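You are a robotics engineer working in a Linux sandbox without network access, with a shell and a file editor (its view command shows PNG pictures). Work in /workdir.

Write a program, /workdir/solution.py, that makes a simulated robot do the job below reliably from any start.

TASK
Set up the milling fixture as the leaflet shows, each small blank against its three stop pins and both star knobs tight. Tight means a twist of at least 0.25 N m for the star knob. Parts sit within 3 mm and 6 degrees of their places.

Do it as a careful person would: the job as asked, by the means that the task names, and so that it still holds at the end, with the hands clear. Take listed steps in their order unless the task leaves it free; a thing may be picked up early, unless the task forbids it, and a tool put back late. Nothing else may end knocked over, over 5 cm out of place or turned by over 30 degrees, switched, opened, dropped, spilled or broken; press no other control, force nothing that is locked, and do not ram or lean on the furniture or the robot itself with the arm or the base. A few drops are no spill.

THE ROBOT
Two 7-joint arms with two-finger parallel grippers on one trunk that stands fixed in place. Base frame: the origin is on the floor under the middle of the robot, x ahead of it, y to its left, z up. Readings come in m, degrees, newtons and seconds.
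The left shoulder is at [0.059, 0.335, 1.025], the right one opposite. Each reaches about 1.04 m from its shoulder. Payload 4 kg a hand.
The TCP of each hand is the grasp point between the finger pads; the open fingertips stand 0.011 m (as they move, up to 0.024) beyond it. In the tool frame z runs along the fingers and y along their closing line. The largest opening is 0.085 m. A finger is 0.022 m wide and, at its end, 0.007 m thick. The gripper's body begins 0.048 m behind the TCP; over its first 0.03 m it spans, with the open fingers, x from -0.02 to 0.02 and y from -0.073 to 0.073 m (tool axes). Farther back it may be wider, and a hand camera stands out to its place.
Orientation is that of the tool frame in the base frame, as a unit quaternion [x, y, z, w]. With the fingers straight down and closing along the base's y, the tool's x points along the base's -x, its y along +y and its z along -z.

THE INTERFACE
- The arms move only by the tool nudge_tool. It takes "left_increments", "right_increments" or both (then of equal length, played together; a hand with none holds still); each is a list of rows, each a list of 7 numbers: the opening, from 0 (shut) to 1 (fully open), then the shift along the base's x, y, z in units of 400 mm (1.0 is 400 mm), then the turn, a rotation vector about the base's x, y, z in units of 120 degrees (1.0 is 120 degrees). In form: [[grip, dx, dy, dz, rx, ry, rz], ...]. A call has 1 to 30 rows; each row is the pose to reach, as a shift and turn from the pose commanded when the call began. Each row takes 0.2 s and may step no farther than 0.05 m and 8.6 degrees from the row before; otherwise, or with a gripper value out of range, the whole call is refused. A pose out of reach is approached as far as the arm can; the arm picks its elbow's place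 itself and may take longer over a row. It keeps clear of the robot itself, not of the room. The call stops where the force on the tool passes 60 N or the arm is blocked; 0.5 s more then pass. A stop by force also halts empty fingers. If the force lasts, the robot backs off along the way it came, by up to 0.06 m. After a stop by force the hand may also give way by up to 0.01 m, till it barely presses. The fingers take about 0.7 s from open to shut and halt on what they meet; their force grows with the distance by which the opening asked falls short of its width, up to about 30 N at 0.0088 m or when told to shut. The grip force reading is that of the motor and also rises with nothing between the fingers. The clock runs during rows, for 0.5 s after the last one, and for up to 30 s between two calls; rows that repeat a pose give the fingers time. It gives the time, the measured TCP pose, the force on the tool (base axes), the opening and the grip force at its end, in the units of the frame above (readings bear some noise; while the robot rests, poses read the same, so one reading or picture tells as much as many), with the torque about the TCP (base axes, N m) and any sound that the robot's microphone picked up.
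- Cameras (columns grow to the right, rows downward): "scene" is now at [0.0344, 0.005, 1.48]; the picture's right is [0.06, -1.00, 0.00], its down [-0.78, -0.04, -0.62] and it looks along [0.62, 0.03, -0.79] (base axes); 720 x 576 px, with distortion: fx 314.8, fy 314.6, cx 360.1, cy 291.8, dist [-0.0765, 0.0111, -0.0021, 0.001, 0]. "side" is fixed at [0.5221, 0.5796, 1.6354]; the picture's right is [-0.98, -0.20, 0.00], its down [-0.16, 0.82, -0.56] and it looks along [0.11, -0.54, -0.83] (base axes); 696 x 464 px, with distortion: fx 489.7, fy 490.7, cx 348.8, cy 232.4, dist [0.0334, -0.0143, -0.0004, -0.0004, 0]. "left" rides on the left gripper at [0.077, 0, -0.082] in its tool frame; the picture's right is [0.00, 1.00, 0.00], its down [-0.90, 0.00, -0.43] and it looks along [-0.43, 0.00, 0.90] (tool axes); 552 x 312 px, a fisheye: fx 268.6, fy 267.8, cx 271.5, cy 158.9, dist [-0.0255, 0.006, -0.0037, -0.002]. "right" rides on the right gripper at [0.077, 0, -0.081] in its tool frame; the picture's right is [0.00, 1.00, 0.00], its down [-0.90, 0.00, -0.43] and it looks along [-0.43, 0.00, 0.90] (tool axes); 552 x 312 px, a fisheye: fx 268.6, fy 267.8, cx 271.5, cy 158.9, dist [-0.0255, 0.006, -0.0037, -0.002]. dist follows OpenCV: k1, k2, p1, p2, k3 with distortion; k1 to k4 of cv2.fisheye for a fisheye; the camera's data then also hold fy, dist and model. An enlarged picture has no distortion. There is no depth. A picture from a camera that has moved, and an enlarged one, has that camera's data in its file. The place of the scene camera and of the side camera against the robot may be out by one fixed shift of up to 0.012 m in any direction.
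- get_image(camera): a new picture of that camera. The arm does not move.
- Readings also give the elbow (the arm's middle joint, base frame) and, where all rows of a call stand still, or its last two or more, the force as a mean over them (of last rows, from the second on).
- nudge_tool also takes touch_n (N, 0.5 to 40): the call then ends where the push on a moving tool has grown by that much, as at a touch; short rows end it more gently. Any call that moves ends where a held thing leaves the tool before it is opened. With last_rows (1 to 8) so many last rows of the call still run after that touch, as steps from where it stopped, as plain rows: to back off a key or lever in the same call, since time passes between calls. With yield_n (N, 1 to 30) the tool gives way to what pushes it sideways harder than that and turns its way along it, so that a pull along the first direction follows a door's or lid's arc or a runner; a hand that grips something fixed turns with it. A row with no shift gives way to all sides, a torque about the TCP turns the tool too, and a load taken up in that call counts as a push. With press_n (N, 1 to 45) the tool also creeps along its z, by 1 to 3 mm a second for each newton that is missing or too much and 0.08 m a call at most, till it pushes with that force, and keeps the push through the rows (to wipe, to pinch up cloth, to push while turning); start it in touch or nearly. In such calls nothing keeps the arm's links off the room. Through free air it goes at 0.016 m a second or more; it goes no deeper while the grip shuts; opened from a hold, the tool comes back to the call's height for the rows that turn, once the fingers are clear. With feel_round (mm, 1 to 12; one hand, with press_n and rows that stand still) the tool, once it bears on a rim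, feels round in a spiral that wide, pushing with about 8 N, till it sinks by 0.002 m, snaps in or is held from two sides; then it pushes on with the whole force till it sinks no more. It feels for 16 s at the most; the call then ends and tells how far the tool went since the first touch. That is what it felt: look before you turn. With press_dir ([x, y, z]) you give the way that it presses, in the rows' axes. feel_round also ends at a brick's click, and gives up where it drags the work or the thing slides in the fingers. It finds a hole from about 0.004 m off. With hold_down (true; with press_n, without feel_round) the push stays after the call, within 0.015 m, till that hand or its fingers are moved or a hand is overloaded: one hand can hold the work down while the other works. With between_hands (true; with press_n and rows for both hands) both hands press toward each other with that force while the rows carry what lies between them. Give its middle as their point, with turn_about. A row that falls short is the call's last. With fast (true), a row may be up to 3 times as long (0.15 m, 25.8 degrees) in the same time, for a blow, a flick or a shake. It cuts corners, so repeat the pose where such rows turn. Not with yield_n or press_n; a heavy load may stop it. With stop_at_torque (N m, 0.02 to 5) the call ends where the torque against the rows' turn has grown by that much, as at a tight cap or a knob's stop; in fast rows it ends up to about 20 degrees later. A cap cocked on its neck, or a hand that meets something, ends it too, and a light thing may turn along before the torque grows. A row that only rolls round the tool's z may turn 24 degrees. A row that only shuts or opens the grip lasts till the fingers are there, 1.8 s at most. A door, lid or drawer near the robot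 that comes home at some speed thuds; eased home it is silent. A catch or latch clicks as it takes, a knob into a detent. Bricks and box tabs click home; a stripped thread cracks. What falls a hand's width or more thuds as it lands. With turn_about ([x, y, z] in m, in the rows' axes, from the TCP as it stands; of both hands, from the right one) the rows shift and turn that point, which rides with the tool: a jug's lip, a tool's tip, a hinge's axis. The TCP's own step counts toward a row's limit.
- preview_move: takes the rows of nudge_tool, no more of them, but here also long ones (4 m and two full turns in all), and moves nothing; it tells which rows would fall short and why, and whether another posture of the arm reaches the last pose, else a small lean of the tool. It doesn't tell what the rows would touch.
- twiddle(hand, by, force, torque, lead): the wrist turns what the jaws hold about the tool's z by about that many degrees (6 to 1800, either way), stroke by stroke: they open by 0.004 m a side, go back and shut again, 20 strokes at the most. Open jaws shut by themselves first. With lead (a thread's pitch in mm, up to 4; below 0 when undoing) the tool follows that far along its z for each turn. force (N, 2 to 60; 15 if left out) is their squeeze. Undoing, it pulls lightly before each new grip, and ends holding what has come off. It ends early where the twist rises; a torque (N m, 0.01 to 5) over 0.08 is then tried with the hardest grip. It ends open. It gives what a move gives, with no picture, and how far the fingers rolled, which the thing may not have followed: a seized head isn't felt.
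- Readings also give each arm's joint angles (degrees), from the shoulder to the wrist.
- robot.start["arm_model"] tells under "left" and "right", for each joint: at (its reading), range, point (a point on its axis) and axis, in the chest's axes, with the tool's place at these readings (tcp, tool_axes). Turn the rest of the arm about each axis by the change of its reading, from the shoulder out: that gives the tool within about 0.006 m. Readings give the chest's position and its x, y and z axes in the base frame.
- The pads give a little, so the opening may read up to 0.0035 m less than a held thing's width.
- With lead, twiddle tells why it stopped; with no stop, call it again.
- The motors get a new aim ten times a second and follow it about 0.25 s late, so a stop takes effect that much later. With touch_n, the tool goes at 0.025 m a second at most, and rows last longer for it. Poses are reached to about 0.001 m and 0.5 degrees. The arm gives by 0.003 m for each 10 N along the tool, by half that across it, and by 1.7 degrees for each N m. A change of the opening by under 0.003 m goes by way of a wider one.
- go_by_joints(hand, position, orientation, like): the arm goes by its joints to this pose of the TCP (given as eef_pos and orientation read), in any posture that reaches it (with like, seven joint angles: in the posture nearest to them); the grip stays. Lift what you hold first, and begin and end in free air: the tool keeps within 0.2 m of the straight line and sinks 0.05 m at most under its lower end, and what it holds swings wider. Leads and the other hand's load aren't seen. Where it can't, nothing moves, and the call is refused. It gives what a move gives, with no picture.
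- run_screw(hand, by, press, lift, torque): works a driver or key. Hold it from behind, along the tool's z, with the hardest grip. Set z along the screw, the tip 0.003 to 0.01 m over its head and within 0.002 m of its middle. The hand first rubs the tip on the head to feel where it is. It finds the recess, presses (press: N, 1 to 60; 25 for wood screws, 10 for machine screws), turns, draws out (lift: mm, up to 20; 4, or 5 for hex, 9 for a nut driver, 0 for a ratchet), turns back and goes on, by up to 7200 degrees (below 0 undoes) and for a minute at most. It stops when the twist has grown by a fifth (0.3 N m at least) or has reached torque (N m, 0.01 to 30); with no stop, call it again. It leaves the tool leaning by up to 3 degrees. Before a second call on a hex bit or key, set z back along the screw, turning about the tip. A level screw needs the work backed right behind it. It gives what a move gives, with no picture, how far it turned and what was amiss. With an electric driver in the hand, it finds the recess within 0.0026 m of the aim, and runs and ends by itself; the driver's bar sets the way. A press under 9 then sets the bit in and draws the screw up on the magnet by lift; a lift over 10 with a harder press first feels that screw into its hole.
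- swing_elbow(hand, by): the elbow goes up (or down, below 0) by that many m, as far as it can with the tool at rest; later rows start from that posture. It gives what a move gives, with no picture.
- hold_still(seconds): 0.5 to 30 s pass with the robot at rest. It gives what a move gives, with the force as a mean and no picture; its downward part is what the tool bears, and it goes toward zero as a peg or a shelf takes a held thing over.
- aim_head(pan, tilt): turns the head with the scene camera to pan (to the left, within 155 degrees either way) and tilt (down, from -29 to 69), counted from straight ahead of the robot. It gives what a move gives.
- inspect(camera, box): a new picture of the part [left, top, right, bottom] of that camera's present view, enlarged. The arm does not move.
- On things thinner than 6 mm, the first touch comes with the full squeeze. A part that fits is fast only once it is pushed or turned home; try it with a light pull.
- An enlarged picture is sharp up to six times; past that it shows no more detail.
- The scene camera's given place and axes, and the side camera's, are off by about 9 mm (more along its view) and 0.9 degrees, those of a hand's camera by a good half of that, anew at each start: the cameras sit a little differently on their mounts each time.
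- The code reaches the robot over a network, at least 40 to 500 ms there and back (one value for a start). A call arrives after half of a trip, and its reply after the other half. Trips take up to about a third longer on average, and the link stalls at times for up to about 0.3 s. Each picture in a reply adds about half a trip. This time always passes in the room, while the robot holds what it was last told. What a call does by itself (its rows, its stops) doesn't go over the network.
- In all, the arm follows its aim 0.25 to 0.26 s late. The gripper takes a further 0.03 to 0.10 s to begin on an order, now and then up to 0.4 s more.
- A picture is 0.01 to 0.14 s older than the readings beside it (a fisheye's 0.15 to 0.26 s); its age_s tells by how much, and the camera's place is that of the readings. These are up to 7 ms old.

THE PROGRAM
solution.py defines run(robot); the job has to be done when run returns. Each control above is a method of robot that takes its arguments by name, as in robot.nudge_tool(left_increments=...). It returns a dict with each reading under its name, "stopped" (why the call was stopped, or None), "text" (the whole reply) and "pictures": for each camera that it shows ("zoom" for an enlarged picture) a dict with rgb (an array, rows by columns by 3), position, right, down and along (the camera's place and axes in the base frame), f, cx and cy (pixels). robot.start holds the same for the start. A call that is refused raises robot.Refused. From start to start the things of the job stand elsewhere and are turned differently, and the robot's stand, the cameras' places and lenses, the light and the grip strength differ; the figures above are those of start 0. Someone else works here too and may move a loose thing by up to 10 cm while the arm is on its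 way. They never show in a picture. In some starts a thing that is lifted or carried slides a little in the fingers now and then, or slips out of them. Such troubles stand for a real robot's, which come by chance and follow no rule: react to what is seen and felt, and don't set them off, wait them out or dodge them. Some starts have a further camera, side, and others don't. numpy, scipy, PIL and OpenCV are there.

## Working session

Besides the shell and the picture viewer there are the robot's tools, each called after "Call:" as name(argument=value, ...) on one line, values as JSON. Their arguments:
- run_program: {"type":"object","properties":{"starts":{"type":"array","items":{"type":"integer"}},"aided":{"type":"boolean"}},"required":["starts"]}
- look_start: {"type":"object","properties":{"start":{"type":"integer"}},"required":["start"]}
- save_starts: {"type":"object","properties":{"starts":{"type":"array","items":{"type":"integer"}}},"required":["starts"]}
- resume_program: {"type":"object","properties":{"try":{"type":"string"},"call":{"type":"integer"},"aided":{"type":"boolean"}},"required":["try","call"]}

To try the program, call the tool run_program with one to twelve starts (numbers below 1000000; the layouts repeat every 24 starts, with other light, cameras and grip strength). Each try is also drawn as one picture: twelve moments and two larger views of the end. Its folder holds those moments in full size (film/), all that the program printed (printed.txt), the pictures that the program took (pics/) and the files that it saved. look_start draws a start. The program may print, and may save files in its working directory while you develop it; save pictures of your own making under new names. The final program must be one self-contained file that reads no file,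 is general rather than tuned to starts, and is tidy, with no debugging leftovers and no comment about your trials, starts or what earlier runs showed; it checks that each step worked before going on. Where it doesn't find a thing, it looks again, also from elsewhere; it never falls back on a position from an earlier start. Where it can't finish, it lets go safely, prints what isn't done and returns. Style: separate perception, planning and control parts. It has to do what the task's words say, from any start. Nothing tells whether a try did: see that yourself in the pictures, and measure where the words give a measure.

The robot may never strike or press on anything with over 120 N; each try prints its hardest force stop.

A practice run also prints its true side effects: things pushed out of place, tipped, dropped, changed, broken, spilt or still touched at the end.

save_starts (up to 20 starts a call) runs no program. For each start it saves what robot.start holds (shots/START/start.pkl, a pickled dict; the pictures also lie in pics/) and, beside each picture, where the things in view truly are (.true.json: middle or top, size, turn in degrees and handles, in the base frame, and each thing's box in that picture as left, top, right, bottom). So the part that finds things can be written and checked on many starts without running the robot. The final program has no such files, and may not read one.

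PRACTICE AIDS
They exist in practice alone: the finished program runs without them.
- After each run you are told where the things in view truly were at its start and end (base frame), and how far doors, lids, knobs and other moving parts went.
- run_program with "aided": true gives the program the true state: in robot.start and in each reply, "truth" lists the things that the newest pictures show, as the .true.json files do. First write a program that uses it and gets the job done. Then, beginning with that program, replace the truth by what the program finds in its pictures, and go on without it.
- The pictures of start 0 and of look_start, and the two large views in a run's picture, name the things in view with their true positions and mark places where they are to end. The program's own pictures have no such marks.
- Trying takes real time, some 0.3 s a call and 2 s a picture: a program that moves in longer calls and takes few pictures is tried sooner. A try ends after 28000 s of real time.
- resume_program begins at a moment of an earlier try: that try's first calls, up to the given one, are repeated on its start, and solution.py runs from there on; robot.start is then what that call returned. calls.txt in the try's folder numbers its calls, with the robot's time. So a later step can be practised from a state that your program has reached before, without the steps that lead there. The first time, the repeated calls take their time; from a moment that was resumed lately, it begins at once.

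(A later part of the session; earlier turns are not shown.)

```bash
cd /workdir; cat src/c_planning.py
```

```text
# ======================================================================================================
# Planning: viewpoints, grips, reach and paths
# ======================================================================================================

SHOULDERS = {'left': np.array([60.0, 335.0, 1025.0]), 'right': np.array([60.0, -335.0, 1025.0])}
WRIST_ON_TOOL = np.array([0.0, 0.0, -309.5])
WRIST_REACH = 290.0, 728.0
FREE_AIR = 1000.0               # a height at which a hand is far above everything on the bench
PARKED = {'left': shift(500, 450, FREE_AIR) @ leaning(15, 15), 'right': shift(500, -450, FREE_AIR) @ leaning(-15, 15)}
PARKED_JOINTS = [-15.0, 13.0, 0.0, 102.0, 0.0, 50.0, 0.0]
LEAST_CLEARANCE = 1.5
ALL_ROUND = tuple(range(0, 360, 15))


def inward(side):
    """The sign of the azimuths that point from this arm's side toward the middle."""
    return -1 if side == 'left' else 1


def rising_over(height, obstacles):
    return [thing for thing in obstacles if thing.top > height + 1.0]


def strain(side, tool):
    """How awkward a tool pose is for an arm; infinite where it is out of reach."""
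    wrist = apply(tool, WRIST_ON_TOOL) - SHOULDERS[side]
    twist = abs(wrap(heading(tool) - np.degrees(np.arctan2(wrist[1], wrist[0]))))
    cramp = WRIST_REACH[0] - np.linalg.norm(wrist)
    stretch = max(np.linalg.norm(wrist), np.linalg.norm(wrist + [0, 0, 60])) - WRIST_REACH[1]
    if cramp > 0 or stretch > 0 or twist > 115:
        return np.inf
    across = inward(side) * wrist[1] - 350
    return (twist / 70) ** 2 + max(0.0, 2 + cramp / 30, 1 + stretch / 25) + max(0.0, across / 100)


def pose_cost(side, tool, opening, obstacles):
    """The strain of a tool pose, plus a price for coming near to things."""
    cost = strain(side, tool)
    if np.isfinite(cost):
        room = clearance(apply(tool, gripper_points(opening)), obstacles, 9.0)
        cost += np.inf if room < LEAST_CLEARANCE else 0.1 * (9 - room) ** 2
    return cost


def halfway(start, end):
    """The tool pose between two others. It faces the front, as the wrist cannot turn through the back."""
    leans = [turn(z=-heading(pose)) @ shift(*-origin(pose)) @ pose for pose in (start, end)]
    return shift(*(origin(start) + origin(end)) / 2) @ turn(z=(heading(start) + heading(end)) / 2) @ blend(*leans, 0.5)


def plan_path(start, end, points, obstacles):
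    """Waypoints up, across and down, as low as keeps these points of the tool's frame well clear."""
    offset, rotation = difference(start, end)
    shares = np.linspace(0, 1, int(np.linalg.norm(offset) / 24 + np.linalg.norm(rotation) / 20) + 2)
    lowest = min(start[2, 3], end[2, 3])
    for level in np.arange(lowest, lowest + 200, 10):
        first, last = (raised(pose, max(0.0, level - pose[2, 3])) for pose in (start, end))
        middle = halfway(first, last)
        if all(clearance(apply(blend(middle, pose, share), points), obstacles, 15.0) > 14
               for pose in (first, last) for share in shares):
            break
    return [first, middle, last, end]


# ---- Viewpoints of the hand cameras ------------------------------------------------------------------

OPEN_TO_LOOK = 80


def viewing_pose(target, azimuth, lean, distance):
    """The tool pose at which the hand camera looks straight at the target."""
    return shift(*target) @ leaning(azimuth, lean) @ shift(*-(CAMERA_ON_TOOL + distance * CAMERA_AXIS))


def calibration_poses(side, plate):
    """Views of the plate that differ enough to tell every error of the camera's mount apart."""
    return [viewing_pose(origin(plate) + [ahead, inward(side) * across, 0], inward(side) * azimuth, lean, distance)
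            for azimuth, lean, distance, ahead, across in
            [(0, 25, 260, 15, -70), (80, 30, 235, 0, 10), (25, 10, 235, -40, 0), (10, 28, 260, 15, 70),
             (-30, 33, 240, 15, 0), (20, 40, 240, 25, 0)]]


def overview_poses(side, plate):
    """Views down on this arm's half of the bench, each with the point that it looks at."""
    targets = [origin(plate) + [ahead, -inward(side) * outward, -PLATE_THICKNESS]
               for ahead, outward in [(-120, 300), (90, 300), (70, 60), (-120, 60)]]
    return [(viewing_pose(target, 0, 35, 370), target) for target in targets]


def plan_close_look(target, obstacles):
    """The arm and four tool poses from which its camera sees the target from different sides; or None."""
    for slant, distance in itertools.product((0.65, 0.3), (175, 205, 240, 280)):
        choices = []
        for side, lean, azimuth in itertools.product(SHOULDERS, (20, 32, 44), (-30, 0, 30)):
            poses = [viewing_pose(target, azimuth, lean + more, distance) @ shift(y=aside * slant * distance)
                     for aside, more in ((-1, 5), (0, 30), (1, 5), (0, 0))]
            cost = sum(pose_cost(side, pose, OPEN_TO_LOOK, obstacles) for pose in poses)
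            choices.append((cost + lean / 30, side, poses))
        cost, side, poses = min(choices, key=lambda choice: choice[0])
        if cost < 7:
            return side, poses
    return None


# ---- Parts that stand as they should -------------------------------------------------------------------

@dataclass(frozen=True)
class Grasp:
    """One way in which the fingers take a part."""
    width: float                # between the pads
    low: float                  # height of the pads' lowest corner over the part's underside
    ahead: float                # how far the fingertips stand ahead of the part's middle
    azimuths: tuple             # choices for the tool's heading, in the part's frame
    price: float = 0.0
    aside: float = 0.0          # from the part's middle to the middle between the pads

    def grip(self, azimuth, lean):
        """The tool's pose in the part's frame."""
        height = self.low + PAD_HALF_WIDTH * abs(np.sin(np.radians(lean)))
        tips = shift(self.ahead if lean >= 0 else -self.ahead, self.aside, height)
        return turn(z=azimuth) @ tips @ leaning(0, lean) @ shift(z=-fingertip(self.width))


GRASPS = {BUTTON: [Grasp(16, 1.3, 5.5, ALL_ROUND)],
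          PIN: [Grasp(12, 10, 5, ALL_ROUND)],
          BLANK: [Grasp(44, 4, ahead, (0, 180), price) for ahead, price in ((6, 0), (12, 0.5), (0, 1))],
          CLAMP: [Grasp(24, 2.5, ahead, (0, 180), price) for ahead, price in ((4, 0), (-8, 0.5))],
          WASHER: [Grasp(26, -3, 4, ALL_ROUND), Grasp(26, 0.8, 7, ALL_ROUND, 8)],
          # A lobe faces a hollow, so the middle between the pads is off the knob's axis.
          KNOB: [Grasp(36, 13, 4, tuple(range(first, 360, 72)), aside=aside) for first, aside in ((18, -1.4), (54, 1.4))]}
LEANS = (22, 15, 29, 36, 43)
LEAST_PLAY = 7                  # how much wider than a part the fingers open round it


@dataclass
class Transfer:
    """A part's way from where it lies to where it is set down."""
    side: str
    part: Thing
    grip: np.ndarray            # the tool's pose in the part's frame
    width: float                # between the pads
    target: np.ndarray          # the part's pose as it is let go
    cost: float
    play: int = LEAST_PLAY

    @property
    def opening(self):
        return self.width + self.play


def widened(transfer, others):
    """The transfer with the fingers as wide open round the part as its neighbours allow."""
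    points = apply(transfer.part.pose @ transfer.grip, gripper_points(transfer.opening))
    room = clearance(points, rising_over(points[:, 2].min() - 1, others))
    return replace(transfer, play=transfer.play + round(np.clip(room - 3.5, 0, 9)))


def without(part, things):
    return [thing for thing in things if thing is not part]


def plan_transfer(parts, goal, obstacles):
    """The easiest way to bring one of the parts to the goal, or None if there is none."""
    def easiest(side, grasp, lean, pose, others):
        others = rising_over(pose[2, 3] + min(grasp.low - 1, 0), others)
        return min((pose_cost(side, pose @ grasp.grip(azimuth, lean), grasp.width + LEAST_PLAY, others), azimuth)
                   for azimuth in grasp.azimuths)

    round_goal = [thing for thing in obstacles if thing not in parts or distance_to(thing, origin(goal.pose)) > 0]
    best, least = None, np.inf
    for grasp, lean, side in itertools.product(GRASPS[goal.kind], LEANS, SHOULDERS):
        free_to_turn = replace(grasp, azimuths=ALL_ROUND) if goal.kind is KNOB else grasp
        cost, at_goal = easiest(side, free_to_turn, lean, goal.pose, round_goal)
        cost += ((lean - LEANS[0]) / 12) ** 2 + grasp.price
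        for part in parts if cost < least else []:
            more, at_part = easiest(side, grasp, lean, part.pose, without(part, obstacles))
            if cost + more < least:
                least = cost + more
                best = Transfer(side, part, grasp.grip(at_part, lean), grasp.width,
                                goal.pose @ turn(z=at_goal - at_part), least)
    return best and widened(best, without(best.part, obstacles))


def ways_out(points, distance, others):
    """The level shifts that bring these points no nearer to anything, those into most room first."""
    for offset in sorted(circle(distance, 0, 18), key=lambda offset: -clearance(points + offset, others)):
        rooms = [clearance(points + share * offset, others) for share in np.linspace(0, 1, 12)]
        if min(rooms) > min(rooms[0] - 0.2, 4):
            yield offset


def plan_slide(part, offset, point, width, others, at_first=()):
    """The easiest way to move the lowest corner of the fingertips from a point by an offset, or None."""
    best, least = None, np.inf
    for side, azimuth, lean in itertools.product(SHOULDERS, range(-90, 91, 30), (15, 29, 43, 55)):
        tool = shift(*point) @ Grasp(width, 0, PAD_HALF_WIDTH * np.cos(np.radians(lean)), ()).grip(azimuth, lean)
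        cost = lean / 30
        for share in np.linspace(0, 1, 5):
            cost += pose_cost(side, shift(*share * offset) @ tool, width, others) / 2 if cost < least else 0
        if cost < least and clearance(apply(tool, gripper_points(width)), at_first) > 0:
            least = cost
            best = Transfer(side, part, inverse(part.pose) @ tool, width, shift(*offset) @ part.pose, cost, play=0)
    return best


def plan_drag(parts, goal, obstacles):
    """How the fingertips, pressed on a part that cannot be gripped, slide it to where it can; or None."""
    for distance, part in itertools.product((25, 45, 70, 100), parts):
        others = rising_over(part.pose[2, 3], without(part, obstacles))
        for offset in ways_out(part.points(), distance, others):
            moved = Thing(part.kind, shift(*offset) @ part.pose)
            if clearance(moved.points(), others) > 15 and plan_transfer([moved], goal, without(part, obstacles)):
                transfer = plan_slide(part, offset, apply(part.pose, [0, 0, part.kind.height]), 10, others)
                if transfer:
                    return transfer
    return None


# ---- Parts that have fallen ------------------------------------------------------------------------------
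# The pose of a fallen part keeps its y axis level. The hand takes it leaning back and sets it down
# leaning forward, or the other way round, which stands it up.

LEANS_AT_FALLEN = (20, 5, 40, -15, -30, 60)
HIGHEST_RELEASE = 6.5           # a peg that is let go this high over its place is in its hole and drops home


def lowest_pad_corner(tool, width):
    return apply(tool, [(x, 0, fingertip(width)) for x in (-PAD_HALF_WIDTH, PAD_HALF_WIDTH)])[:, 2].min()


def floor_of(part, obstacles):
    """The height down to which the fingers go beside a fallen part."""
    middle, head = part.surface().mean(axis=0), apply(part.pose, [0, 0, part.kind.height / 2])
    return max(floor_under(middle, obstacles), head[2] - max(9, 0.4 * part.kind.length))


def hold_depth(tool, width, contacts):
    """How far the best of the points of contact lies inside the edge of the pads."""
    x, _, z = apply(inverse(tool), contacts).T
    return np.minimum(PAD_HALF_WIDTH - np.abs(x), fingertip(width) - z).max()


def grips_on_fallen(part, obstacles):
    """The ways to take a fallen part, by its sides or by its ends, as transfers that have no target yet."""
    kind, floor = part.kind, floor_of(part, obstacles)
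    others = rising_over(floor, obstacles)
    holds = [(kind.width, kind.height / 2 + np.linspace(-1, 1, 7) * min(0.35 * kind.height, 10), (0, 180), 0)]
    if abs(tilt(part.pose) - 90) < 10 and kind in (BUTTON, PIN):
        holds.append((kind.height + kind.shank, [(kind.height - kind.shank) / 2], (90, 270), 3))
    rolls = ALL_ROUND[::2] if abs(part.pose[2, 2]) > 0.99 else [0]
    for roll, (width, stations, azimuths, price) in itertools.product(rolls, holds):
        pose = part.pose @ turn(z=roll)
        contacts = apply(pose, [(0, 0, z) for z in stations])
        frame = shift(*contacts.mean(axis=0)[:2], floor) @ turn(z=heading(pose @ turn(z=90)) - 90)
        for azimuth, lean, ahead in itertools.product(azimuths, LEANS_AT_FALLEN, (-6, -3, 0.5, 3, 5.5, 8, 12, 16)):
            tool = frame @ Grasp(width, 1, ahead, ()).grip(azimuth, lean)
            depth = hold_depth(tool, width, contacts)
            for side in SHOULDERS if depth > 2.5 else []:
                cost = (pose_cost(side, tool, width + LEAST_PLAY, others) + price + max(0, 5.5 - depth)
                        + abs(lean - 20) / 30 + abs(ahead - 5.5) / 10)
                if np.isfinite(cost):
                    yield Transfer(side, Thing(kind, pose), inverse(pose) @ tool, width, None, cost)


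def plan_regrip(part, targets, obstacles):
    """The easiest way to bring a fallen part to one of the targets, given as (price, pose, height of its floor)."""
    best, least = None, np.inf
    for transfer in sorted(grips_on_fallen(part, obstacles), key=lambda transfer: transfer.cost):
        for price, pose, floor in targets:
            tool = pose @ transfer.grip
            lean = np.degrees(np.arctan2(tool[2, 0], -tool[2, 2]))
            if transfer.cost + price > least or abs(tool[2, 1]) > 0.15 or not -32 < lean < 62:
                continue
            lift = max(0.0, floor + 1 - lowest_pad_corner(tool, transfer.width))
            cost = pose_cost(transfer.side, raised(tool, lift), transfer.opening, rising_over(floor, obstacles))
            cost += transfer.cost + price + 0.3 * lift
            if cost < least and lift < HIGHEST_RELEASE:
                best, least = replace(transfer, target=raised(pose, lift), cost=cost), cost
    return best and widened(best, obstacles)


def plan_setting_down(part, angle, plate, obstacles):
    """How to set a fallen part at this tilt on a free spot of the bench, where it is easy to take; or None."""
    kind, bench = part.kind, plate[2, 3] - PLATE_THICKNESS
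    others = rising_over(bench, obstacles)
    points = Thing(kind, turn(y=angle)).surface()
    resting = shift(-points[:, 0].mean(), 0, -points[:, 2].min()) @ turn(y=angle)
    radius = np.ptp(points[:, 0]) / 2
    spots = [np.r_[plate[:2, 3] + [x, y], bench] for x in range(-150, 76, 25) for y in range(-400, 401, 25)]
    rooms = [clearance(spot[None], others, radius + 55) - radius for spot in spots]
    next_lean = min(LEANS_AT_FALLEN) if angle and kind.shank else LEANS[0]
    next_grip = Grasp(kind.width, 1, 0, ()).grip(0, next_lean)
    targets = []
    for side, yaw in itertools.product(SHOULDERS, ALL_ROUND):
        next_yaw = yaw if next_lean < 0 else wrap(yaw, 180)
        choices = [(pose_cost(side, shift(*spot) @ turn(z=next_yaw) @ next_grip, 50, others) + (55 - room) / 15,
                    shift(*spot) @ turn(z=yaw) @ resting, bench) for spot, room in zip(spots, rooms) if room > 20]
        targets += sorted(choices, key=lambda choice: choice[0])[:12:3]
    return plan_regrip(part, [target for target in targets if target[0] < 6], obstacles)


def plan_rescue(part, holes, plate, obstacles):
    """How to put a fallen part as it should stand, or else on its side so that this can be done next; or None."""
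    transfer = None
    if part.kind in (BUTTON, PIN):
        targets = [(0, hole @ turn(z=yaw), hole[2, 3]) for hole in holes for yaw in ALL_ROUND]
        transfer = plan_regrip(part, targets, obstacles)
    elif part.kind.shank:
        transfer = plan_setting_down(part, 0, plate, obstacles)
    return transfer or plan_setting_down(part, np.clip(tilt(part.pose), *part.kind.lying), plate, obstacles)


def plan_sweep(part, obstacles):
    """How the shut fingers push a fallen part out of a corner where it cannot be gripped; or None."""
    floor, box = floor_of(part, obstacles), bounds(part)
    others = rising_over(floor, obstacles)
    middle = np.r_[box.pose[:2, 3], floor + 2]
    for push in (35, 20, 10):
        for offset in ways_out(part.surface(), push, others):
            ahead, across = offset / push, np.cross(offset / push, [0, 0, 1])
            extent = ((middle - part.surface()) @ ahead).max()
            for gap, aside in itertools.product((7, 14, 24), (0, 7, -7, 13, -13)):
                behind = middle - (extent + gap) * ahead + aside * across
                transfer = plan_slide(part, (push + gap) * ahead, behind, 0, others, [box])
                if transfer:
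                    return transfer
    return None
```

```bash
cd /workdir; cat src/d_control.py
```

```text
# ======================================================================================================
# Control: the arms and the cameras
# ======================================================================================================

class Arm:
    """One arm, moved by absolute poses. The robot takes increments, so its aim is tracked here."""

    def __init__(self, robot, side):
        self.robot, self.side = robot, side
        self.reading = robot.start
        self.aim = self.pose
        self.opening = FULL_OPENING

    def read(self, name):
        return np.array(self.reading[f'{self.side}_{name}'], float)

    @property
    def pose(self):
        pose = shift(*self.read('eef_pos') * 1000)
        pose[:3, :3] = Rotation.from_quat(self.read('orientation')).as_matrix()
        return pose

    @property
    def width(self):
        return float(self.read('gripper_width')) * 1000

    @property
    def force(self):
        return self.read('mean force' if f'{self.side}_mean force' in self.reading else 'force')

    def twist_about(self, point):
        """The torque on the tool, in N m, about the upright line through a point."""
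        lever = (origin(self.pose) - point) / 1000
        return self.read('wrist_torque')[2] + np.cross(lever, self.force)[2]

    def move(self, *waypoints, opening=None, step=35.0, rest=1, **options):
        """Goes through the waypoints on straight lines. Returns False if something stopped it."""
        if opening is not None:
            self.opening = opening
        poses = [self.aim]
        for waypoint in waypoints:
            start = poses[-1]
            offset, rotation = difference(start, waypoint)
            count = int(np.ceil(max(np.linalg.norm(offset) / step, np.linalg.norm(rotation) / 8.2) - 1e-3))
            poses += [blend(start, waypoint, (k + 1) / count) for k in range(count)]
        poses = poses[1:] + poses[-1:] * rest
        return all(self.play(poses[first:first + 30], options) for first in range(0, len(poses), 30))

    def settle(self, pose, within=0.7):
        """Makes up for what the arm is still off a nearby pose."""
        for _ in range(3):
            offset, rotation = difference(self.pose, pose)
            if np.abs(offset).max() < within and np.abs(rotation).max() < 1.0:
                break
            self.move(shift(*0.8 * offset) @ turn_about(origin(self.aim), 0.5 * rotation) @ self.aim, step=10.0)
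            if np.linalg.norm(self.force) > 3:
                break

    def swing_to(self, pose):
        """Goes by the joints to a pose high in free air, into the posture that is most like the parked one."""
        try:
            self.reading = self.robot.go_by_joints(
                hand=self.side, position=(origin(pose) / 1000).tolist(), like=PARKED_JOINTS,
                orientation=Rotation.from_matrix(pose[:3, :3]).as_quat().tolist())
        except self.robot.Refused:
            self.reading = self.robot.swing_elbow(hand=self.side, by=0.2)
        self.aim = self.pose

    def straighten(self):
        """At the parking place, brings a drifted elbow back up and out of the scene camera's view."""
        if np.abs(self.read('joint angles') - PARKED_JOINTS).max() > 15:
            self.swing_to(PARKED[self.side])

    def play(self, poses, options):
        rows = []
        for pose in poses:
            offset, rotation = difference(self.aim, pose)
            rows.append([self.opening / FULL_OPENING, *(offset / 400).tolist(), *(rotation / 120).tolist()])
        self.reading = self.robot.nudge_tool(**{f'{self.side}_increments': rows}, **options)
        if self.reading['stopped'] or 'out of reach' in self.reading['text']:
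            self.aim = self.pose
            return False
        offset, rotation = difference(poses[-1], self.pose)
        if np.linalg.norm(self.force) > 2.5:
            self.aim = poses[-1]
        elif np.abs(offset).max() > 3.5 or np.abs(rotation).max() > 1.5:
            self.aim = self.pose
        else:
            self.aim = blend(poses[-1], self.pose, 0.15)
        return True


class Cameras:
    """Takes enlarged pictures and corrects their poses by what is known of each camera's mount."""

    def __init__(self, robot):
        self.robot = robot
        self.lenses = dict(robot.start['pictures'])
        self.mounts = {name: np.eye(4) for name in self.lenses}

    def turn_head(self, pan, down):
        self.robot.aim_head(pan=pan, tilt=down)
        self.lenses['scene'] = self.robot.get_image(camera='scene')['pictures']['scene']

    def enlarge(self, name, directions):
        """A picture of the box that holds these directions, given in the camera's frame."""
        lens = self.lenses[name]
        matrix = np.array([[lens['f'], 0, lens['cx']], [0, lens.get('fy', lens['f']), lens['cy']], [0, 0, 1]])
        model = cv2.fisheye if lens.get('model') == 'fisheye' else cv2
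        pixels = model.projectPoints(np.array(directions, float).reshape(1, -1, 3), np.zeros(3), np.zeros(3),
                                     matrix, np.array(lens.get('dist', np.zeros(4)), float))[0].reshape(-1, 2)
        size = np.array(lens['rgb'].shape[1::-1])
        low = pixels.min(axis=0).clip(0, size - 40)
        high = pixels.max(axis=0).clip(low + 40, size)
        reply = self.robot.inspect(camera=name, box=[int(value) for value in (*low, *high)])
        return View(reply['pictures']['zoom'], self.mounts[name])

    def scene(self, low, high, z):
        """The scene camera's picture of a level rectangle."""
        corners = [(x, y, z) for x in (low[0], high[0]) for y in (low[1], high[1])]
        camera = View(self.lenses['scene'], self.mounts['scene']).pose
        return self.enlarge('scene', apply(inverse(camera), corners))

    def hand(self, arm, target, radius):
        """A hand camera's picture of a ball round the target, with the fingers marked as hiding."""
        offset = apply(inverse(arm.pose), target) - CAMERA_ON_TOOL
        right = np.array([0.0, 1.0, 0.0])
        middle = np.array([right, np.cross(CAMERA_AXIS, right), CAMERA_AXIS]) @ offset
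        fingers = [apply(arm.pose, [(x, *corner) for corner in block for x in (low, high)])
                   for block, low, high in gripper_blocks(round(arm.width))[:11]]
        return self.enlarge(arm.side, middle + circle(radius, 0, 16)).hiding(fingers, 3)


class Hand:
    """What one arm and its camera can do with a part."""

    def __init__(self, arm, cameras):
        self.arm, self.cameras = arm, cameras
        self.held = None            # the part between the fingers, with its pose in the tool frame
        self.taken_from = None      # the pose at which that part lay

    @property
    def held_pose(self):
        return self.arm.pose @ self.held.pose

    def check_hold(self):
        if self.held and self.arm.width < 4:
            name, self.held = self.held.kind.name, None
            raise Trouble(f'a {name} slipped out of the fingers')

    def travel(self, pose, obstacles, opening=None):
        """Goes over the obstacles to a pose in free air."""
        arm = self.arm
        points = gripper_points(round(max(arm.width, opening or 0)))[::3]
        if self.held:
            points = np.r_[points, self.held.points(self.held.kind.shank)]
        for _ in range(3):
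            arrived = arm.move(*plan_path(arm.aim, pose, points, obstacles), opening=opening, rest=2)
            self.check_hold()
            if arrived or np.linalg.norm(difference(arm.pose, pose)[0]) < 5:
                return
            if 'out of reach' in arm.reading['text']:
                arm.move(raised(arm.aim, FREE_AIR - arm.aim[2, 3]))
                if arm.pose[2, 3] > FREE_AIR - 40:
                    arm.swing_to(raised(pose, FREE_AIR - 40 - pose[2, 3]))
            elif 'left the tool' not in arm.reading['text']:
                break
        raise Trouble(f'the {arm.side} hand was stopped on its way')

    def look(self, thing, reach):
        """Where a thing stands, within reach of where it is expected."""
        kind = thing.kind
        view = self.cameras.hand(self.arm, apply(thing.pose, [0, 0, kind.height / 2]), kind.length / 2 + reach + 12)
        pose, support = locate(view, thing, reach)
        if support < 0.55:
            raise Trouble(f'the {kind.name} is not where it should be')
        return pose

    def grip(self, transfer, obstacles):
        """Shuts the fingers on a part, after a last look at one that stands."""
        arm, part = self.arm, transfer.part
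        above = part.kind.height + 15
        self.travel(raised(part.pose @ transfer.grip, above), obstacles, transfer.opening)
        if tilt(part.pose) < 0.1 and part.kind.hull is not None:
            part.pose = self.look(part, 7.0)
        tool = part.pose @ transfer.grip
        arm.move(raised(tool, above - 8), tool, step=5.0, touch_n=5.0)
        if arm.pose[2, 3] > tool[2, 3] + 3:
            raise Trouble(f'the fingers met something beside the {part.kind.name}')
        arm.settle(tool)
        arm.move(opening=0.0, rest=3)
        held = inverse(transfer.grip)
        held[[0, 2], 3] = (inverse(arm.pose) @ part.pose)[[0, 2], 3]
        self.held, self.taken_from = Thing(part.kind, held), None
        if abs(arm.width - transfer.width) > 3.5:
            raise Trouble(f'the fingers missed the {part.kind.name}')

    def bring(self, target, obstacles):
        """Lifts the held part and carries it to just over where it enters its place."""
        arm, kind = self.arm, self.held.kind
        if self.taken_from is None:
            self.taken_from = self.held_pose
        arm.move(raised(arm.aim, kind.shank + 8), step=6.0)
        self.check_hold()
        entry = raised(target, kind.entry + 3) @ inverse(self.held.pose)
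        self.travel(raised(entry, 9), obstacles)
        if arm.move(entry, step=4.5, touch_n=4.0):
            arm.settle(entry)
        self.check_hold()

    def lower(self, height, pushes=(5.0,)):
        """Lowers the held part to a height, with each push in turn if it sticks. Returns how far it is short."""
        for push in pushes:
            self.arm.move(raised(self.arm.aim, height - self.held_pose[2, 3]), step=2.5, rest=2, touch_n=push)
            self.check_hold()
            short = self.held_pose[2, 3] - height
            if short < 1.5:
                break
        return short

    def insert(self, height, slack=5.5):
        """Lowers the held part into its hole or over its stud, feeling round if it bears on the rim."""
        short = self.lower(height, (5.0, 7.0))
        if short > slack:
            self.arm.move(rest=2, press_n=9.0, press_dir=[0, 0, -1], feel_round=5)
            self.arm.aim = self.arm.pose
        if short > 1.5 and self.lower(height, (10.0, 12.0)) > slack:
            raise Trouble(f'the {self.held.kind.name} did not go home')

    def slide(self, pose):
        """Slides the held part on what it rests on, to this pose."""
        arm = self.arm
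        for _ in range(5):
            offset, rotation = difference(self.held_pose, pose)
            if np.abs(offset[:2]).max() < 0.45 and abs(rotation[2]) < 0.4:
                break
            arm.move(shift(*0.85 * offset[:2]) @ turn_about(origin(pose), (0, 0, 0.85 * rotation[2])) @ arm.aim,
                     step=1.0, rest=3)
            self.check_hold()
            if np.linalg.norm(arm.force[:2]) > 8:
                break

    def release(self):
        """Opens the fingers a little and draws them up clear of the part."""
        arm, kind = self.arm, self.held.kind
        self.held = None
        arm.move(opening=min(arm.width + LEAST_PLAY, FULL_OPENING), rest=3)
        arm.move(raised(arm.aim, kind.height + 15), step=12.0, rest=2)

    def put_back(self, obstacles):
        """Lets go of a held part. One that was lifted is first set down, if possible where it came from."""
        if self.held and self.taken_from is not None:
            with contextlib.suppress(Trouble):
                self.bring(self.taken_from, obstacles)
        if self.held and self.taken_from is not None:
            with contextlib.suppress(Trouble):
                self.lower(self.taken_from[2, 3], (4.0, 6.0))
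        if self.held:
            self.release()

    def drag(self, transfer, obstacles):
        """Presses the fingertips on a part and slides it over the bench."""
        arm, part = self.arm, transfer.part
        self.travel(raised(part.pose @ transfer.grip, 30), obstacles, transfer.opening)
        tool = self.look(part, 7.0) @ transfer.grip
        arm.move(raised(tool, 20), tool, step=5.0, touch_n=4.0)
        press = {'press_n': 8.0, 'press_dir': [0, 0, -1]}
        arm.move(rest=5, **press)
        arm.move(shift(*difference(part.pose, transfer.target)[0]) @ arm.aim, step=4.0, rest=2, **press)
        arm.move(raised(arm.aim, 30), step=10.0)

    def sweep(self, transfer, obstacles):
        """Pushes a part along with the shut fingers, gently."""
        arm, tool = self.arm, transfer.part.pose @ transfer.grip
        self.travel(raised(tool, 30), obstacles, transfer.opening)
        arm.move(raised(tool, 20), tool, step=5.0, touch_n=4.0)
        arm.move(transfer.target @ transfer.grip, step=4.0, touch_n=3.0)
        arm.move(raised(arm.aim, 30), step=10.0)

    def screw_down(self, place):
        """Turns the held knob, which bears on its stud, down to its place and tight, a lobe each stroke."""
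        arm = self.arm
        axis = origin(place)
        seated = shift(*axis - origin(self.held_pose)) @ arm.pose
        height, angle, width = self.held_pose[2, 3] - axis[2], 0.0, arm.width
        self.taken_from = None

        def arc(end):
            angles = np.linspace(angle, end, int(abs(end - angle) / 8.1) + 2)[1:]
            return [raised(turn_about(axis, (0, 0, value)) @ seated, height) for value in angles]

        twists = []                 # read after each short turn, since the knob began to bear
        for stroke in range(100):
            if angle < -30:
                arm.move(opening=width + 12, rest=2)
                arm.move(*arc(angle + KNOB.period))
                arm.move(opening=0.0, rest=2)
                self.check_hold()
                angle += KNOB.period
            height = max(1.0, height - THREAD_PITCH * KNOB.period / 360)
            if twists:
                stopped = not arm.move(*arc(angle - 7), rest=3)
            else:
                press = {'press_n': 3.0, 'press_dir': [0, 0, -1]} if stroke < 3 else {}
                stopped = not arm.move(*arc(-KNOB.period / 2), rest=2, stop_at_torque=0.35, **press)
            angle = wrap(heading(arm.pose) - heading(seated))
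            twists.append(max(arm.twist_about(axis), 0.15 * stopped))
            if is_tight(twists):
                return
            if max(twists[-3:]) < 0.1 and max(twists) < TIGHT:
                twists = []
        raise Trouble('the star knob did not come tight')


def is_tight(twists):
    """Judges a knob by the twists read after short turns. These are unsteady, and weak fingers slip round it."""
    if len(twists) >= 3 and np.mean(twists[-3:]) > 1.7 * TIGHT and min(twists[-3:]) > TIGHT:
        return True
    return len(twists) >= 16 and sorted(twists)[-3] > 1.15 * TIGHT
```

```bash
cd /workdir; cat src/e_job.py; cat dev/wrap.py; cat dev/drop2.py; cat dev/resume.py
```

```text
# ======================================================================================================
# The job
# ======================================================================================================

SEARCH_AREA = (450, -350), (1000, 400), 765     # corners and rough height of where a fixture can be worked on
SNUG = 0.8                      # the pins have play, so a blank is pushed this far past its first touch


class Job:
    def __init__(self, robot):
        self.arms = {side: Arm(robot, side) for side in SHOULDERS}
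        self.cameras = Cameras(robot)
        self.hands = {side: Hand(arm, self.cameras) for side, arm in self.arms.items()}
        self.plate = None
        self.views = []             # the scene camera's latest pictures of the bench
        self.loose = []             # what stands round the fixture
        self.fallen = []            # a part that lies where it fell
        self.fitted = []            # parts that felt right in their places, but have not been seen there yet
        self.placed = []            # parts that have been seen in their places
        self.emptied = []           # parts that a hand has gone for, at the places where they stood

    def obstacles(self):
        return fixture_things(self.plate) + self.loose + self.fitted + self.placed + list(map(bounds, self.fallen))

    def stock(self, kind):
        return [thing for thing in self.loose if thing.kind is kind]

    def park(self, side):
        arm = self.arms[side]
        if np.linalg.norm(difference(arm.pose, PARKED[side])[0]) > 20:
            self.hands[side].travel(PARKED[side], self.obstacles())
            arm.straighten()

    def use(self, side):
        """The hand on this side, with the other one out of its way."""
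        self.park('left' if side == 'right' else 'right')
        return self.hands[side]

    # ---- Getting ready ---------------------------------------------------------------------------------

    def turn_hands_round(self):
        """Brings the hand cameras to the far side, where they look down on a leaning hand's work."""
        for side, arm in self.arms.items():
            across = shift(*(origin(arm.pose) + origin(PARKED[side])) / 2) @ leaning(90 * inward(side), 0)
            if not arm.move(across, PARKED[side]):
                raise Trouble(f'the {side} hand could not be turned round')
            arm.straighten()

    def sight_plate(self):
        """The plate's rough pose and a sighting of its rings by the scene camera."""
        for pan, down in ((0, 50), (15, 45), (-15, 55), (0, 40)):
            plate = find_plate(self.cameras.scene(*SEARCH_AREA), *SEARCH_AREA)
            sighting = plate is not None and sight_rings('scene', self.cameras.scene(*plate_area(plate)), plate)
            if sighting:
                return plate, sighting
            self.cameras.turn_head(pan, down)
        raise Trouble('the fixture plate was not found')

    def measure_plate(self):
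        """Finds the plate, and calibrates all cameras on its rings."""
        plate, from_afar = self.sight_plate()
        sightings = []
        for side, arm in self.arms.items():
            for higher in (0, 25, 50):
                new = []
                for pose in calibration_poses(side, plate):
                    arm.move(raised(pose, higher), rest=3)
                    new.append(sight_rings(side, self.cameras.hand(arm, origin(plate), 115), plate))
                new = list(filter(None, new))
                result = calibrate_hands(sightings + new, plate) if len(new) >= 4 else None
                if result:
                    break
            arm.move(PARKED[side])
            arm.straighten()
            if not result:
                raise Trouble(f'the {side} camera could not measure the plate')
            sightings += new
            plate, mounts = result
            self.cameras.mounts.update(mounts)
        self.plate = plate
        self.cameras.mounts['scene'] = calibrate_fixed_camera(from_afar, plate)

    # ---- Looking ---------------------------------------------------------------------------------------

    def take_stock(self, goals=()):
        """With both hands out of the way, sees what is on the bench and which of the goals are filled."""
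        for side in self.arms:
            self.park(side)
        low, high = work_area(self.plate)
        middle, bench = self.plate[1, 3], self.plate[2, 3] - PLATE_THICKNESS
        self.views = [self.cameras.scene(low, (high[0], middle + 70), bench),
                      self.cameras.scene((low[0], middle - 70), high, bench)]
        self.fallen = []
        self.loose = [thing for thing in Survey(self.views, self.plate).things if not thing.is_among(self.emptied)]
        if goals:
            view = self.cameras.scene(*plate_area(raised(self.plate, goals[0].pose[2, 3] - self.plate[2, 3])))
            for goal in goals:
                self.note(goal, find_at(view, goal))

    def note(self, goal, part):
        """Records the part that was seen at a goal, as placed or as still to be put right."""
        if part:
            offset, rotation = difference(goal.pose, part.pose)
            true = np.linalg.norm(offset) < 3.5 and (goal.kind.period != 180 or abs(rotation[2]) < 4)
            if true and (goal in self.fitted or goal.kind in (CLAMP, WASHER)):
                self.placed.append(goal)
            elif not goal.kind.shank:
                self.loose.append(part)
        self.fitted = without(goal, self.fitted)

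    def view_from(self, side, pose, target, radius):
        """A hand camera's picture from this tool pose, or from as near to it as the arm gets."""
        hand = self.use(side)
        with contextlib.suppress(Trouble):
            hand.travel(pose, self.obstacles(), OPEN_TO_LOOK)
        return self.cameras.hand(hand.arm, target, radius)

    def close_views(self, point, radius):
        """Pictures of a point from several sides by a hand's camera; none if no hand reaches."""
        side, poses = plan_close_look(point, self.obstacles()) or (None, [])
        return (self.view_from(side, pose, point, radius) for pose in poses)

    def overviews(self):
        """Pictures of the whole bench from above, by the hands' cameras."""
        return (self.view_from(side, pose, target, 230)
                for side in self.arms for pose, target in overview_poses(side, self.plate))

    def search_goals(self, goals):
        """Looks from near by for parts at their goals."""
        for goal in goals:
            if not goal.is_among(self.loose):
                parts = (find_at(view, goal) for view in self.close_views(origin(goal.pose), 70))
                self.note(goal, next(filter(None, parts), None))

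    def search_bench(self):
        """Looks from above for things that the scene camera has missed."""
        self.emptied = []
        self.loose += [thing for thing in Survey(list(self.overviews()), self.plate).things
                       if not thing.is_among(self.loose)]

    def search_fallen(self, kind):
        """Looks for a part that lies in any way, first from afar and then from above."""
        best, least = None, 0.5
        for view in itertools.chain(self.views, self.overviews()):
            for spot in spot_fallen(view, kind, self.plate, self.obstacles())[:2]:
                part, misfit = locate_fallen(list(self.close_views(spot, 60 + kind.height / 2)), kind, spot,
                                             self.obstacles())
                if misfit < 0.33:
                    return part
                if misfit < least:
                    best, least = part, misfit
        return best

    def search_washer(self):
        """Looks for a washer that has fallen on its way from the tray to the studs."""
        low, high = self.plate[:2, 3] - [220, 140], self.plate[:2, 3] + [110, 140]
        view = self.cameras.scene(low, high, self.plate[2, 3])
        self.loose += filter(None, [find_flat(view, WASHER, low, high, self.obstacles())])

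    # ---- Working ---------------------------------------------------------------------------------------

    def open(self, goals):
        return [goal for goal in goals if goal not in self.placed]

    def do_step(self, goals):
        """One step of the leaflet: fits its parts, checks them by sight and makes good what went wrong."""
        for _ in range(14):
            try:
                self.advance(self.open(goals))
            except Trouble as trouble:
                print(f'Trying again, as {trouble}.')
                for hand in self.hands.values():
                    hand.put_back(self.obstacles())
            self.take_stock(self.open(goals))
            if not self.open(goals):
                return
        raise Trouble(f'a {goals[0].kind.name} could not be fitted')

    def advance(self, goals):
        """Fits parts at the goals, or else does what makes a part ready to be taken."""
        kind = goals[0].kind

        def lacking():
            return len(self.stock(kind)) < len(self.open(goals))

        if lacking() and kind is WASHER:
            self.search_washer()
        if lacking() and not kind.shank:
            self.search_goals(goals)
        if lacking() and kind.shank and len(self.stock(RACK)) < 2:
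            self.search_bench()
        if lacking() and kind in AS_FALLEN:
            part = self.search_fallen(AS_FALLEN[kind])
            if part and self.rescue(part, goals):
                return
        if lacking() and not kind.shank and not self.stock(kind):
            self.search_bench()
        for goal in self.open(goals):
            there = [part for part in self.stock(kind) if goal.is_among([part])]
            transfer = plan_transfer(there or self.stock(kind), goal, self.obstacles())
            if transfer:
                self.fit(transfer, goal)
        if self.open(goals) and not self.fitted:
            self.drag_clear(self.open(goals)[0])

    def fit(self, transfer, goal):
        """Takes a part, brings it to its goal and seats it."""
        hand, kind, height = self.use(transfer.side), goal.kind, goal.pose[2, 3]
        if kind is not BLANK:
            self.emptied.append(transfer.part)
        hand.grip(transfer, self.obstacles())
        self.loose.remove(transfer.part)
        if kind is BLANK:
            self.seat_blank(hand, transfer, goal)
        elif kind is KNOB:
            if not goal.is_among([transfer.part]):
                hand.bring(transfer.target, self.obstacles())
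                if abs(hand.lower(height) - kind.entry) > 2.5:
                    raise Trouble('the star knob does not bear squarely on its stud')
            hand.screw_down(goal.pose)
            hand.release()
        else:
            hand.bring(transfer.target, self.obstacles())
            hand.insert(height + max(-0.3, 1 - lowest_pad_corner(transfer.grip, transfer.width)))
            hand.release()
        self.fitted.append(goal)

    def seat_blank(self, hand, transfer, goal):
        """Lays the held blank on its buttons and slides it against its pins, until it is seen to lie snug."""
        side = np.sign(apply(inverse(self.plate), origin(goal.pose))[1])
        toward_pins = self.plate[:3, :3] @ [1, side, 0]
        hand.bring(shift(*-2.5 * toward_pins) @ transfer.target, self.obstacles())
        if hand.lower(goal.pose[2, 3] - 1, (3.0, 6.0)) > 10:
            raise Trouble('the small blank did not come down on its buttons')
        hand.taken_from = None
        for tries_left in (3, 2, 1, 0):
            hand.slide(shift(*SNUG * toward_pins) @ transfer.target)
            hand.release()
            blank = Thing(BLANK, hand.look(Thing(BLANK, transfer.target), 6.0))
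            if np.abs(press_on_pins(blank, self.plate) - SNUG).max() < 0.75 or not tries_left:
                break
            hand.grip(replace(transfer, part=blank, play=LEAST_PLAY), [])

    def drag_clear(self, goal):
        """Slides a part away from whatever keeps the fingers from gripping it."""
        transfer = not goal.kind.shank and plan_drag(self.stock(goal.kind), goal, self.obstacles())
        if not transfer:
            raise Trouble(f'no {goal.kind.name} lies where it can be taken')
        self.use(transfer.side).drag(transfer, self.obstacles())

    def rescue(self, part, goals):
        """Brings a fallen part a step nearer to standing as it should. False if no hand can get at it."""
        obstacles = self.obstacles()
        holes = [hole for hole in holes_in(self.stock(RACK)) + [goal.pose for goal in goals]
                 if part.kind.entry and floor_under(origin(hole), obstacles) < hole[2, 3] + 2]
        if tilt(part.pose) > 1 or all(np.linalg.norm(origin(hole) - origin(part.pose)) > 3.5 for hole in holes):
            self.fallen = [part]
            transfer = plan_rescue(part, holes, self.plate, obstacles)
            if transfer is None:
                transfer = plan_sweep(part, obstacles)
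                if transfer:
                    self.use(transfer.side).sweep(transfer, self.obstacles())
                return transfer is not None
            hand, part = self.use(transfer.side), Thing(part.kind, transfer.target)
            hand.grip(transfer, self.obstacles())
            hand.bring(part.pose, obstacles)
            if holes and tilt(part.pose) < 1:
                hand.insert(part.pose[2, 3], slack=2.5)
            else:
                hand.lower(part.pose[2, 3])
            hand.release()
        self.emptied = []
        self.fitted = [goal for goal in goals if tilt(part.pose) < 1 and goal.is_among([part])]
        return True

    def report(self, trouble):
        missing = [(len(step) - sum(part.kind is step[0].kind for part in self.placed), step[0].kind.name)
                   for step in leaflet_steps(np.eye(4))]
        print(f'Stopped, as {trouble}. Not fitted:', ', '.join(f'{count} x {name}' for count, name in missing if count))


def run(robot):
    job = Job(robot)
    try:
        job.turn_hands_round()
        job.measure_plate()
        job.take_stock()
        for goals in leaflet_steps(job.plate):
            job.do_step(goals)
        print('The fixture is set up.')
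    except Trouble as trouble:
        job.report(trouble)


# ---------------- development harness (not part of the final program) ----------------
import pickle as _pk, time as _time, traceback as _tb, sys as _sys
np.set_printoptions(precision=1, suppress=True, linewidth=200)
_LOG = []; _VIEWS = []; _FILE = [None]; _N = [0]
def _p(*a):
    if _FILE[0] is None: _FILE[0] = open('trace.txt', 'w')
    print(*a, file=_FILE[0], flush=True)
def _fmt(x):
    if isinstance(x, np.ndarray) and x.shape == (4, 4):
        return f'<{x[0,3]:.1f} {x[1,3]:.1f} {x[2,3]:.1f} h{heading(x):.1f} t{np.degrees(np.arccos(min(1,abs(x[2,2])))):.1f}>'
    if isinstance(x, Thing): return x.kind.name + _fmt(x.pose)
    if isinstance(x, Kind): return x.name
    if isinstance(x, View): return f'view{getattr(x, "_id", "")}'
    if isinstance(x, Arm): return x.side
    if isinstance(x, (float, np.floating)): return f'{x:.2f}'
    if isinstance(x, (tuple, list)): return '(' + ', '.join(map(_fmt, x[:8])) + (' ...%d' % len(x) if len(x) > 8 else '') + ')' if len(x) < 5 and not any(isinstance(t, Thing) for t in x) else f'[{len(x)}]'
    if isinstance(x, dict): return str({k: _fmt(v) for k, v in x.items()})
    if isinstance(x, np.ndarray): return str(x) if x.size < 7 else f'arr{x.shape}'
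    if hasattr(x, '__dataclass_fields__'): return type(x).__name__ + '(' + ', '.join(_fmt(getattr(x, k)) for k in x.__dataclass_fields__) + ')'
    return repr(x) if isinstance(x, (int, str, bool, type(None), np.bool_, np.integer)) else ''
def _trace(owner, name):
    f = owner.get(name) if isinstance(owner, dict) else getattr(owner, name, None)
    if f is None: return
    def g(*a, **k):
        t = _time.process_time()
        if not isinstance(owner, dict): _p('>>', name, *[_fmt(x) for x in a[1:]])
        try: r = f(*a, **k)
        except Trouble as e:
            _p('!!', name, type(e).__name__, e); raise
        if isinstance(owner, dict) or r is not None: _p('  =', name, *[_fmt(x) for x in a], '->', _fmt(r), f'{_time.process_time()-t:.1f}s')
        return r
    if isinstance(owner, dict): owner[name] = g
    else: setattr(owner, name, g)
class _Robot:
    def __init__(s, r): s._r = r; s.start = r.start; s.Refused = r.Refused; s._truth = {}
    def __getattr__(s, name):
        f = getattr(s._r, name)
        def g(**k):
            _inject(k); r = f(**k); _N[0] += 1
            if 't' in r and name != 'aim_head':
                h = k.get('hand') or ('left' if 'left_increments' in k else 'right' if 'right_increments' in k else s._h); s._h = h
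                rows = k.get(h + '_increments', [[0]*7]); o = {a: b for a, b in k.items() if 'increments' not in a and name != 'go_by_joints'}
                T = shift(*np.array(r[h+'_eef_pos'])*1000); T[:3,:3] = Rotation.from_quat(r[h+'_orientation']).as_matrix()
                extra = [l for l in r['text'].split('\n') if not l.startswith(('left_', 'right_', 'chest', 'head', 't:')) and 'joints allow' not in l]
                _p(f'{_N[0]} t{r["t"]} {h[0]} {"" if name=="nudge_tool" else name} n{len(rows)} g{rows[-1][0]*85:.0f} d{np.array(rows[-1][1:4])*400}', o or '', _fmt(T), 'F', np.array(r.get(h+'_mean force', r[h+'_force'])), 'T', r[h+'_wrist_torque'], f'w{r[h+"_gripper_width"]*1000:.1f}/{r[h+"_gripper_force"]:.0f}', ('q %s' % [int(v) for v in r[h+'_joint angles']]) if len(rows) > 12 or name != 'nudge_tool' else '', ('STOP ' + r['stopped'].split(': ', 1)[-1].replace('the force on the tool changed by as much as was asked', 'touch').split('; the commanded')[0]) if r['stopped'] else '', [l for l in extra if l != r['stopped']] or '')
            for i, t in enumerate(r.get('truth') or []):
                key = (t['name'], tuple(t['centre']), t.get('tilt'))
                if not any(k[0] == key[0] and np.abs(np.subtract(k[1], key[1])).max() < (0.0005 if 'blank' in k[0] and k[1][2] > .78 else 0.0015) and abs((k[2] or 0) - (key[2] or 0)) < 2 for k in s._truth):
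                    s._truth[key] = 1
                    _p('      truth', t['name'], t['centre'], 'yaw', t.get('yaw'), 'tilt', t.get('tilt'), {a: b for a, b in t.items() if a not in ('name', 'centre', 'yaw', 'tilt', 'size', 'foot_top_z', 'box')} or '')
            if name == 'inspect': _LOG.append(r['pictures']['zoom'])
            return r
        return g
def _install():
    enlarge = Cameras.enlarge
    def e(s, *a):
        v = enlarge(s, *a); v._id = len(_VIEWS); _VIEWS.append((_LOG[-1], v.pose, v.hidden, a[0], _N[0])); return v
    Cameras.enlarge = e
    for n in _FUNCS: _trace(globals(), n)
    for c in _CLASSES:
        c = globals().get(c)
        for n in list(vars(c)) if c else []:
            if callable(vars(c)[n]) and not n.startswith('_') and n not in _QUIET and not isinstance(vars(c)[n], staticmethod): _trace(c, n)
    init = Survey.__init__
    def si(s, *a, **k):
        loc = globals()['locate']; globals()['locate'] = _locate0
        try: init(s, *a, **k)
        finally: globals()['locate'] = loc
        _p('  survey', _fmt(a[0]), ' '.join(_fmt(t) for t in s.things if t.kind not in (PIN, BUTTON, RIB)), sum(t.kind is BUTTON for t in s.things), sum(t.kind is PIN for t in s.things))
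    Survey.__init__ = si
    fr = sight_rings
    def fr2(*a):
        loc = globals()['locate']; globals()['locate'] = _locate0
        try: return fr(*a)
        finally: globals()['locate'] = loc
    globals()['sight_rings'] = fr2
    ff = find_flat
    def ff2(*a):
        loc = globals()['locate']; globals()['locate'] = _locate0
        try: return ff(*a)
        finally: globals()['locate'] = loc
    globals()['find_flat'] = ff2
    ji = Job.__init__
    def j(s, *a): ji(s, *a); _JOB.append(s)
    Job.__init__ = j
    def snap(name):
        f = getattr(Job, name)
        def g(s, *a):
            _SNAP[_N[0]] = dict(loose=_pack(s.loose), placed=_pack(s.placed), fitted=_pack(s.fitted)); _p('## snapshot', _N[0], len(s.placed), len(s.fitted))
            if name == 'fit' and _DROP.get(a[1].kind):
                _ARM[0] = a[0].side if _DROP[a[1].kind].pop(0) else None
            return f(s, *a)
        setattr(Job, name, g)
    snap('fit'); snap('advance')
    hv = Cameras.hand
    def h(s, arm, *a):
        v = hv(s, arm, *a); _VIEWS[v._id] = _VIEWS[v._id][:2] + (v.hidden,) + _VIEWS[v._id][3:]; hd = _JOB[0].hands[arm.side].held
        _TOOLS[v._id] = (arm.pose, arm.width, hd and _pack([hd])[0]); return v
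    Cameras.hand = h
_SNAP = {}; _TOOLS = {}; _DROP = {}; _ARM = [None]; _RNG = np.random.default_rng()
def _inject(k):
    if not _ARM[0] or 'touch_n' in k: return
    h = _JOB[0].hands[_ARM[0]]; rows = k.get(_ARM[0] + '_increments')
    if h.held and rows and len(rows) > 6 and np.linalg.norm(rows[-1][1:3]) > 0.1:
        i = _RNG.integers(0, len(rows) - 2); _ARM[0] = None; _p('## DROP row', i, 'of', len(rows))
        rows += [list(rows[-1]) for _ in range(min(3, 30 - len(rows)))]
        for r in rows[i:i + 3]: r[0] = (h.arm.width + 12) / 85
        rows += [[0.0] + rows[-1][1:]] * min(3, 30 - len(rows))
def _pack(things): return [(t.kind.name, t.kind.length, t.kind.width, t.kind.height, t.pose.copy()) for t in things]
def _unpack(items):
    known = {k.name: k for k in globals().values() if isinstance(k, Kind)}
    return [Thing(known.get(n) or Kind(n, l, w, h, 1), p) for n, l, w, h, p in items]
def _restore(robot, state):
    robot.start = {**robot.start, 'pictures': {n: {**p, 'rgb': np.zeros(p['rgb'], np.uint8)} for n, p in state['lenses'].items()}}
    job = Job(robot); job.plate = state['plate']; job.cameras.mounts = state['mounts']; _N[0] = state['call']
    job.loose = _unpack(state['loose']); job.steps = leaflet_steps(job.plate)
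    same = lambda items: [g for s in job.steps for g in s if any(np.allclose(g.pose, t.pose) for t in _unpack(items))]
    job.placed = same(state['placed']); job.fitted = same(state.get('fitted', []))
    for a in job.arms.values(): a.opening = 0.0 if a.read('gripper_force') > 10 else min(85.0, a.width)
    return job
_JOB = []; _locate0 = locate
_FUNCS = ['locate', 'calibrate_hands', 'plan_drag', 'spot_fallen', 'locate_fallen', 'settled', 'plan_rescue', 'find_flat', 'plan_sweep', 'press_on_pins']
_CLASSES = ['Job', 'Hand']; _QUIET = ['obstacles', 'look', 'stock', 'use', 'open', 'note', 'close_views', 'view_from', 'overviews', 'sight_plate', 'release', 'check_hold', 'park', 'travel', 'rise']
_run0 = run
def run(robot):
    _install(); t0 = _time.time()
    try: globals().get('_main', _run0)(_Robot(robot))
    except Exception as e: print('CRASH', repr(e)[:100]); _p(_tb.format_exc())
    finally:
        j = _JOB[0] if _JOB else None
        _pk.dump(dict(views=[({**p, 'rgb': cv2.imencode('.png', p['rgb'])[1]}, pose, np.packbits(h), n, c) for p, pose, h, n, c in _VIEWS], plate=j and j.plate, mounts=j and j.cameras.mounts, snap=_SNAP, tools=_TOOLS, lenses=j and {n: {**p, 'rgb': p['rgb'].shape} for n, p in j.cameras.lenses.items()}), open('log.pkl', 'wb'))
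        print(f'real {_time.time()-t0:.0f}s cpu {_time.process_time():.0f}s')
def _main(robot):
    k = [BLANK, CLAMP, WASHER, KNOB]
    _DROP.update({kind: list(_RNG.permutation([1, 0])) for kind in k})
    _run0(robot)
"""resume.py RUN CALL body.py : builds solution.py that restores the job's state at the last snapshot <= CALL and runs body (job, robot in scope)"""
import sys,pickle,base64,os,textwrap
from off import load
L=load(sys.argv[1]); call=int(sys.argv[2]); k=max(c for c in L['snap'] if c<=call)
st=dict(plate=L['plate'],mounts=L['mounts'],lenses=L['lenses'],call=call,**L['snap'][k])
body=open(sys.argv[3]).read() if len(sys.argv)>3 else "for goals in job.steps:\n    if job.open(goals): job.do_step(goals)\n"
open('/tmp/extra.py','w').write(f"def _main(robot):\n    job = _restore(robot, _pk.loads(__import__('base64').b64decode({base64.b64encode(pickle.dumps(st))!r})))\n"+textwrap.indent(body,'    '))
os.system('/workdir/dev/build.sh /tmp/extra.py')
```

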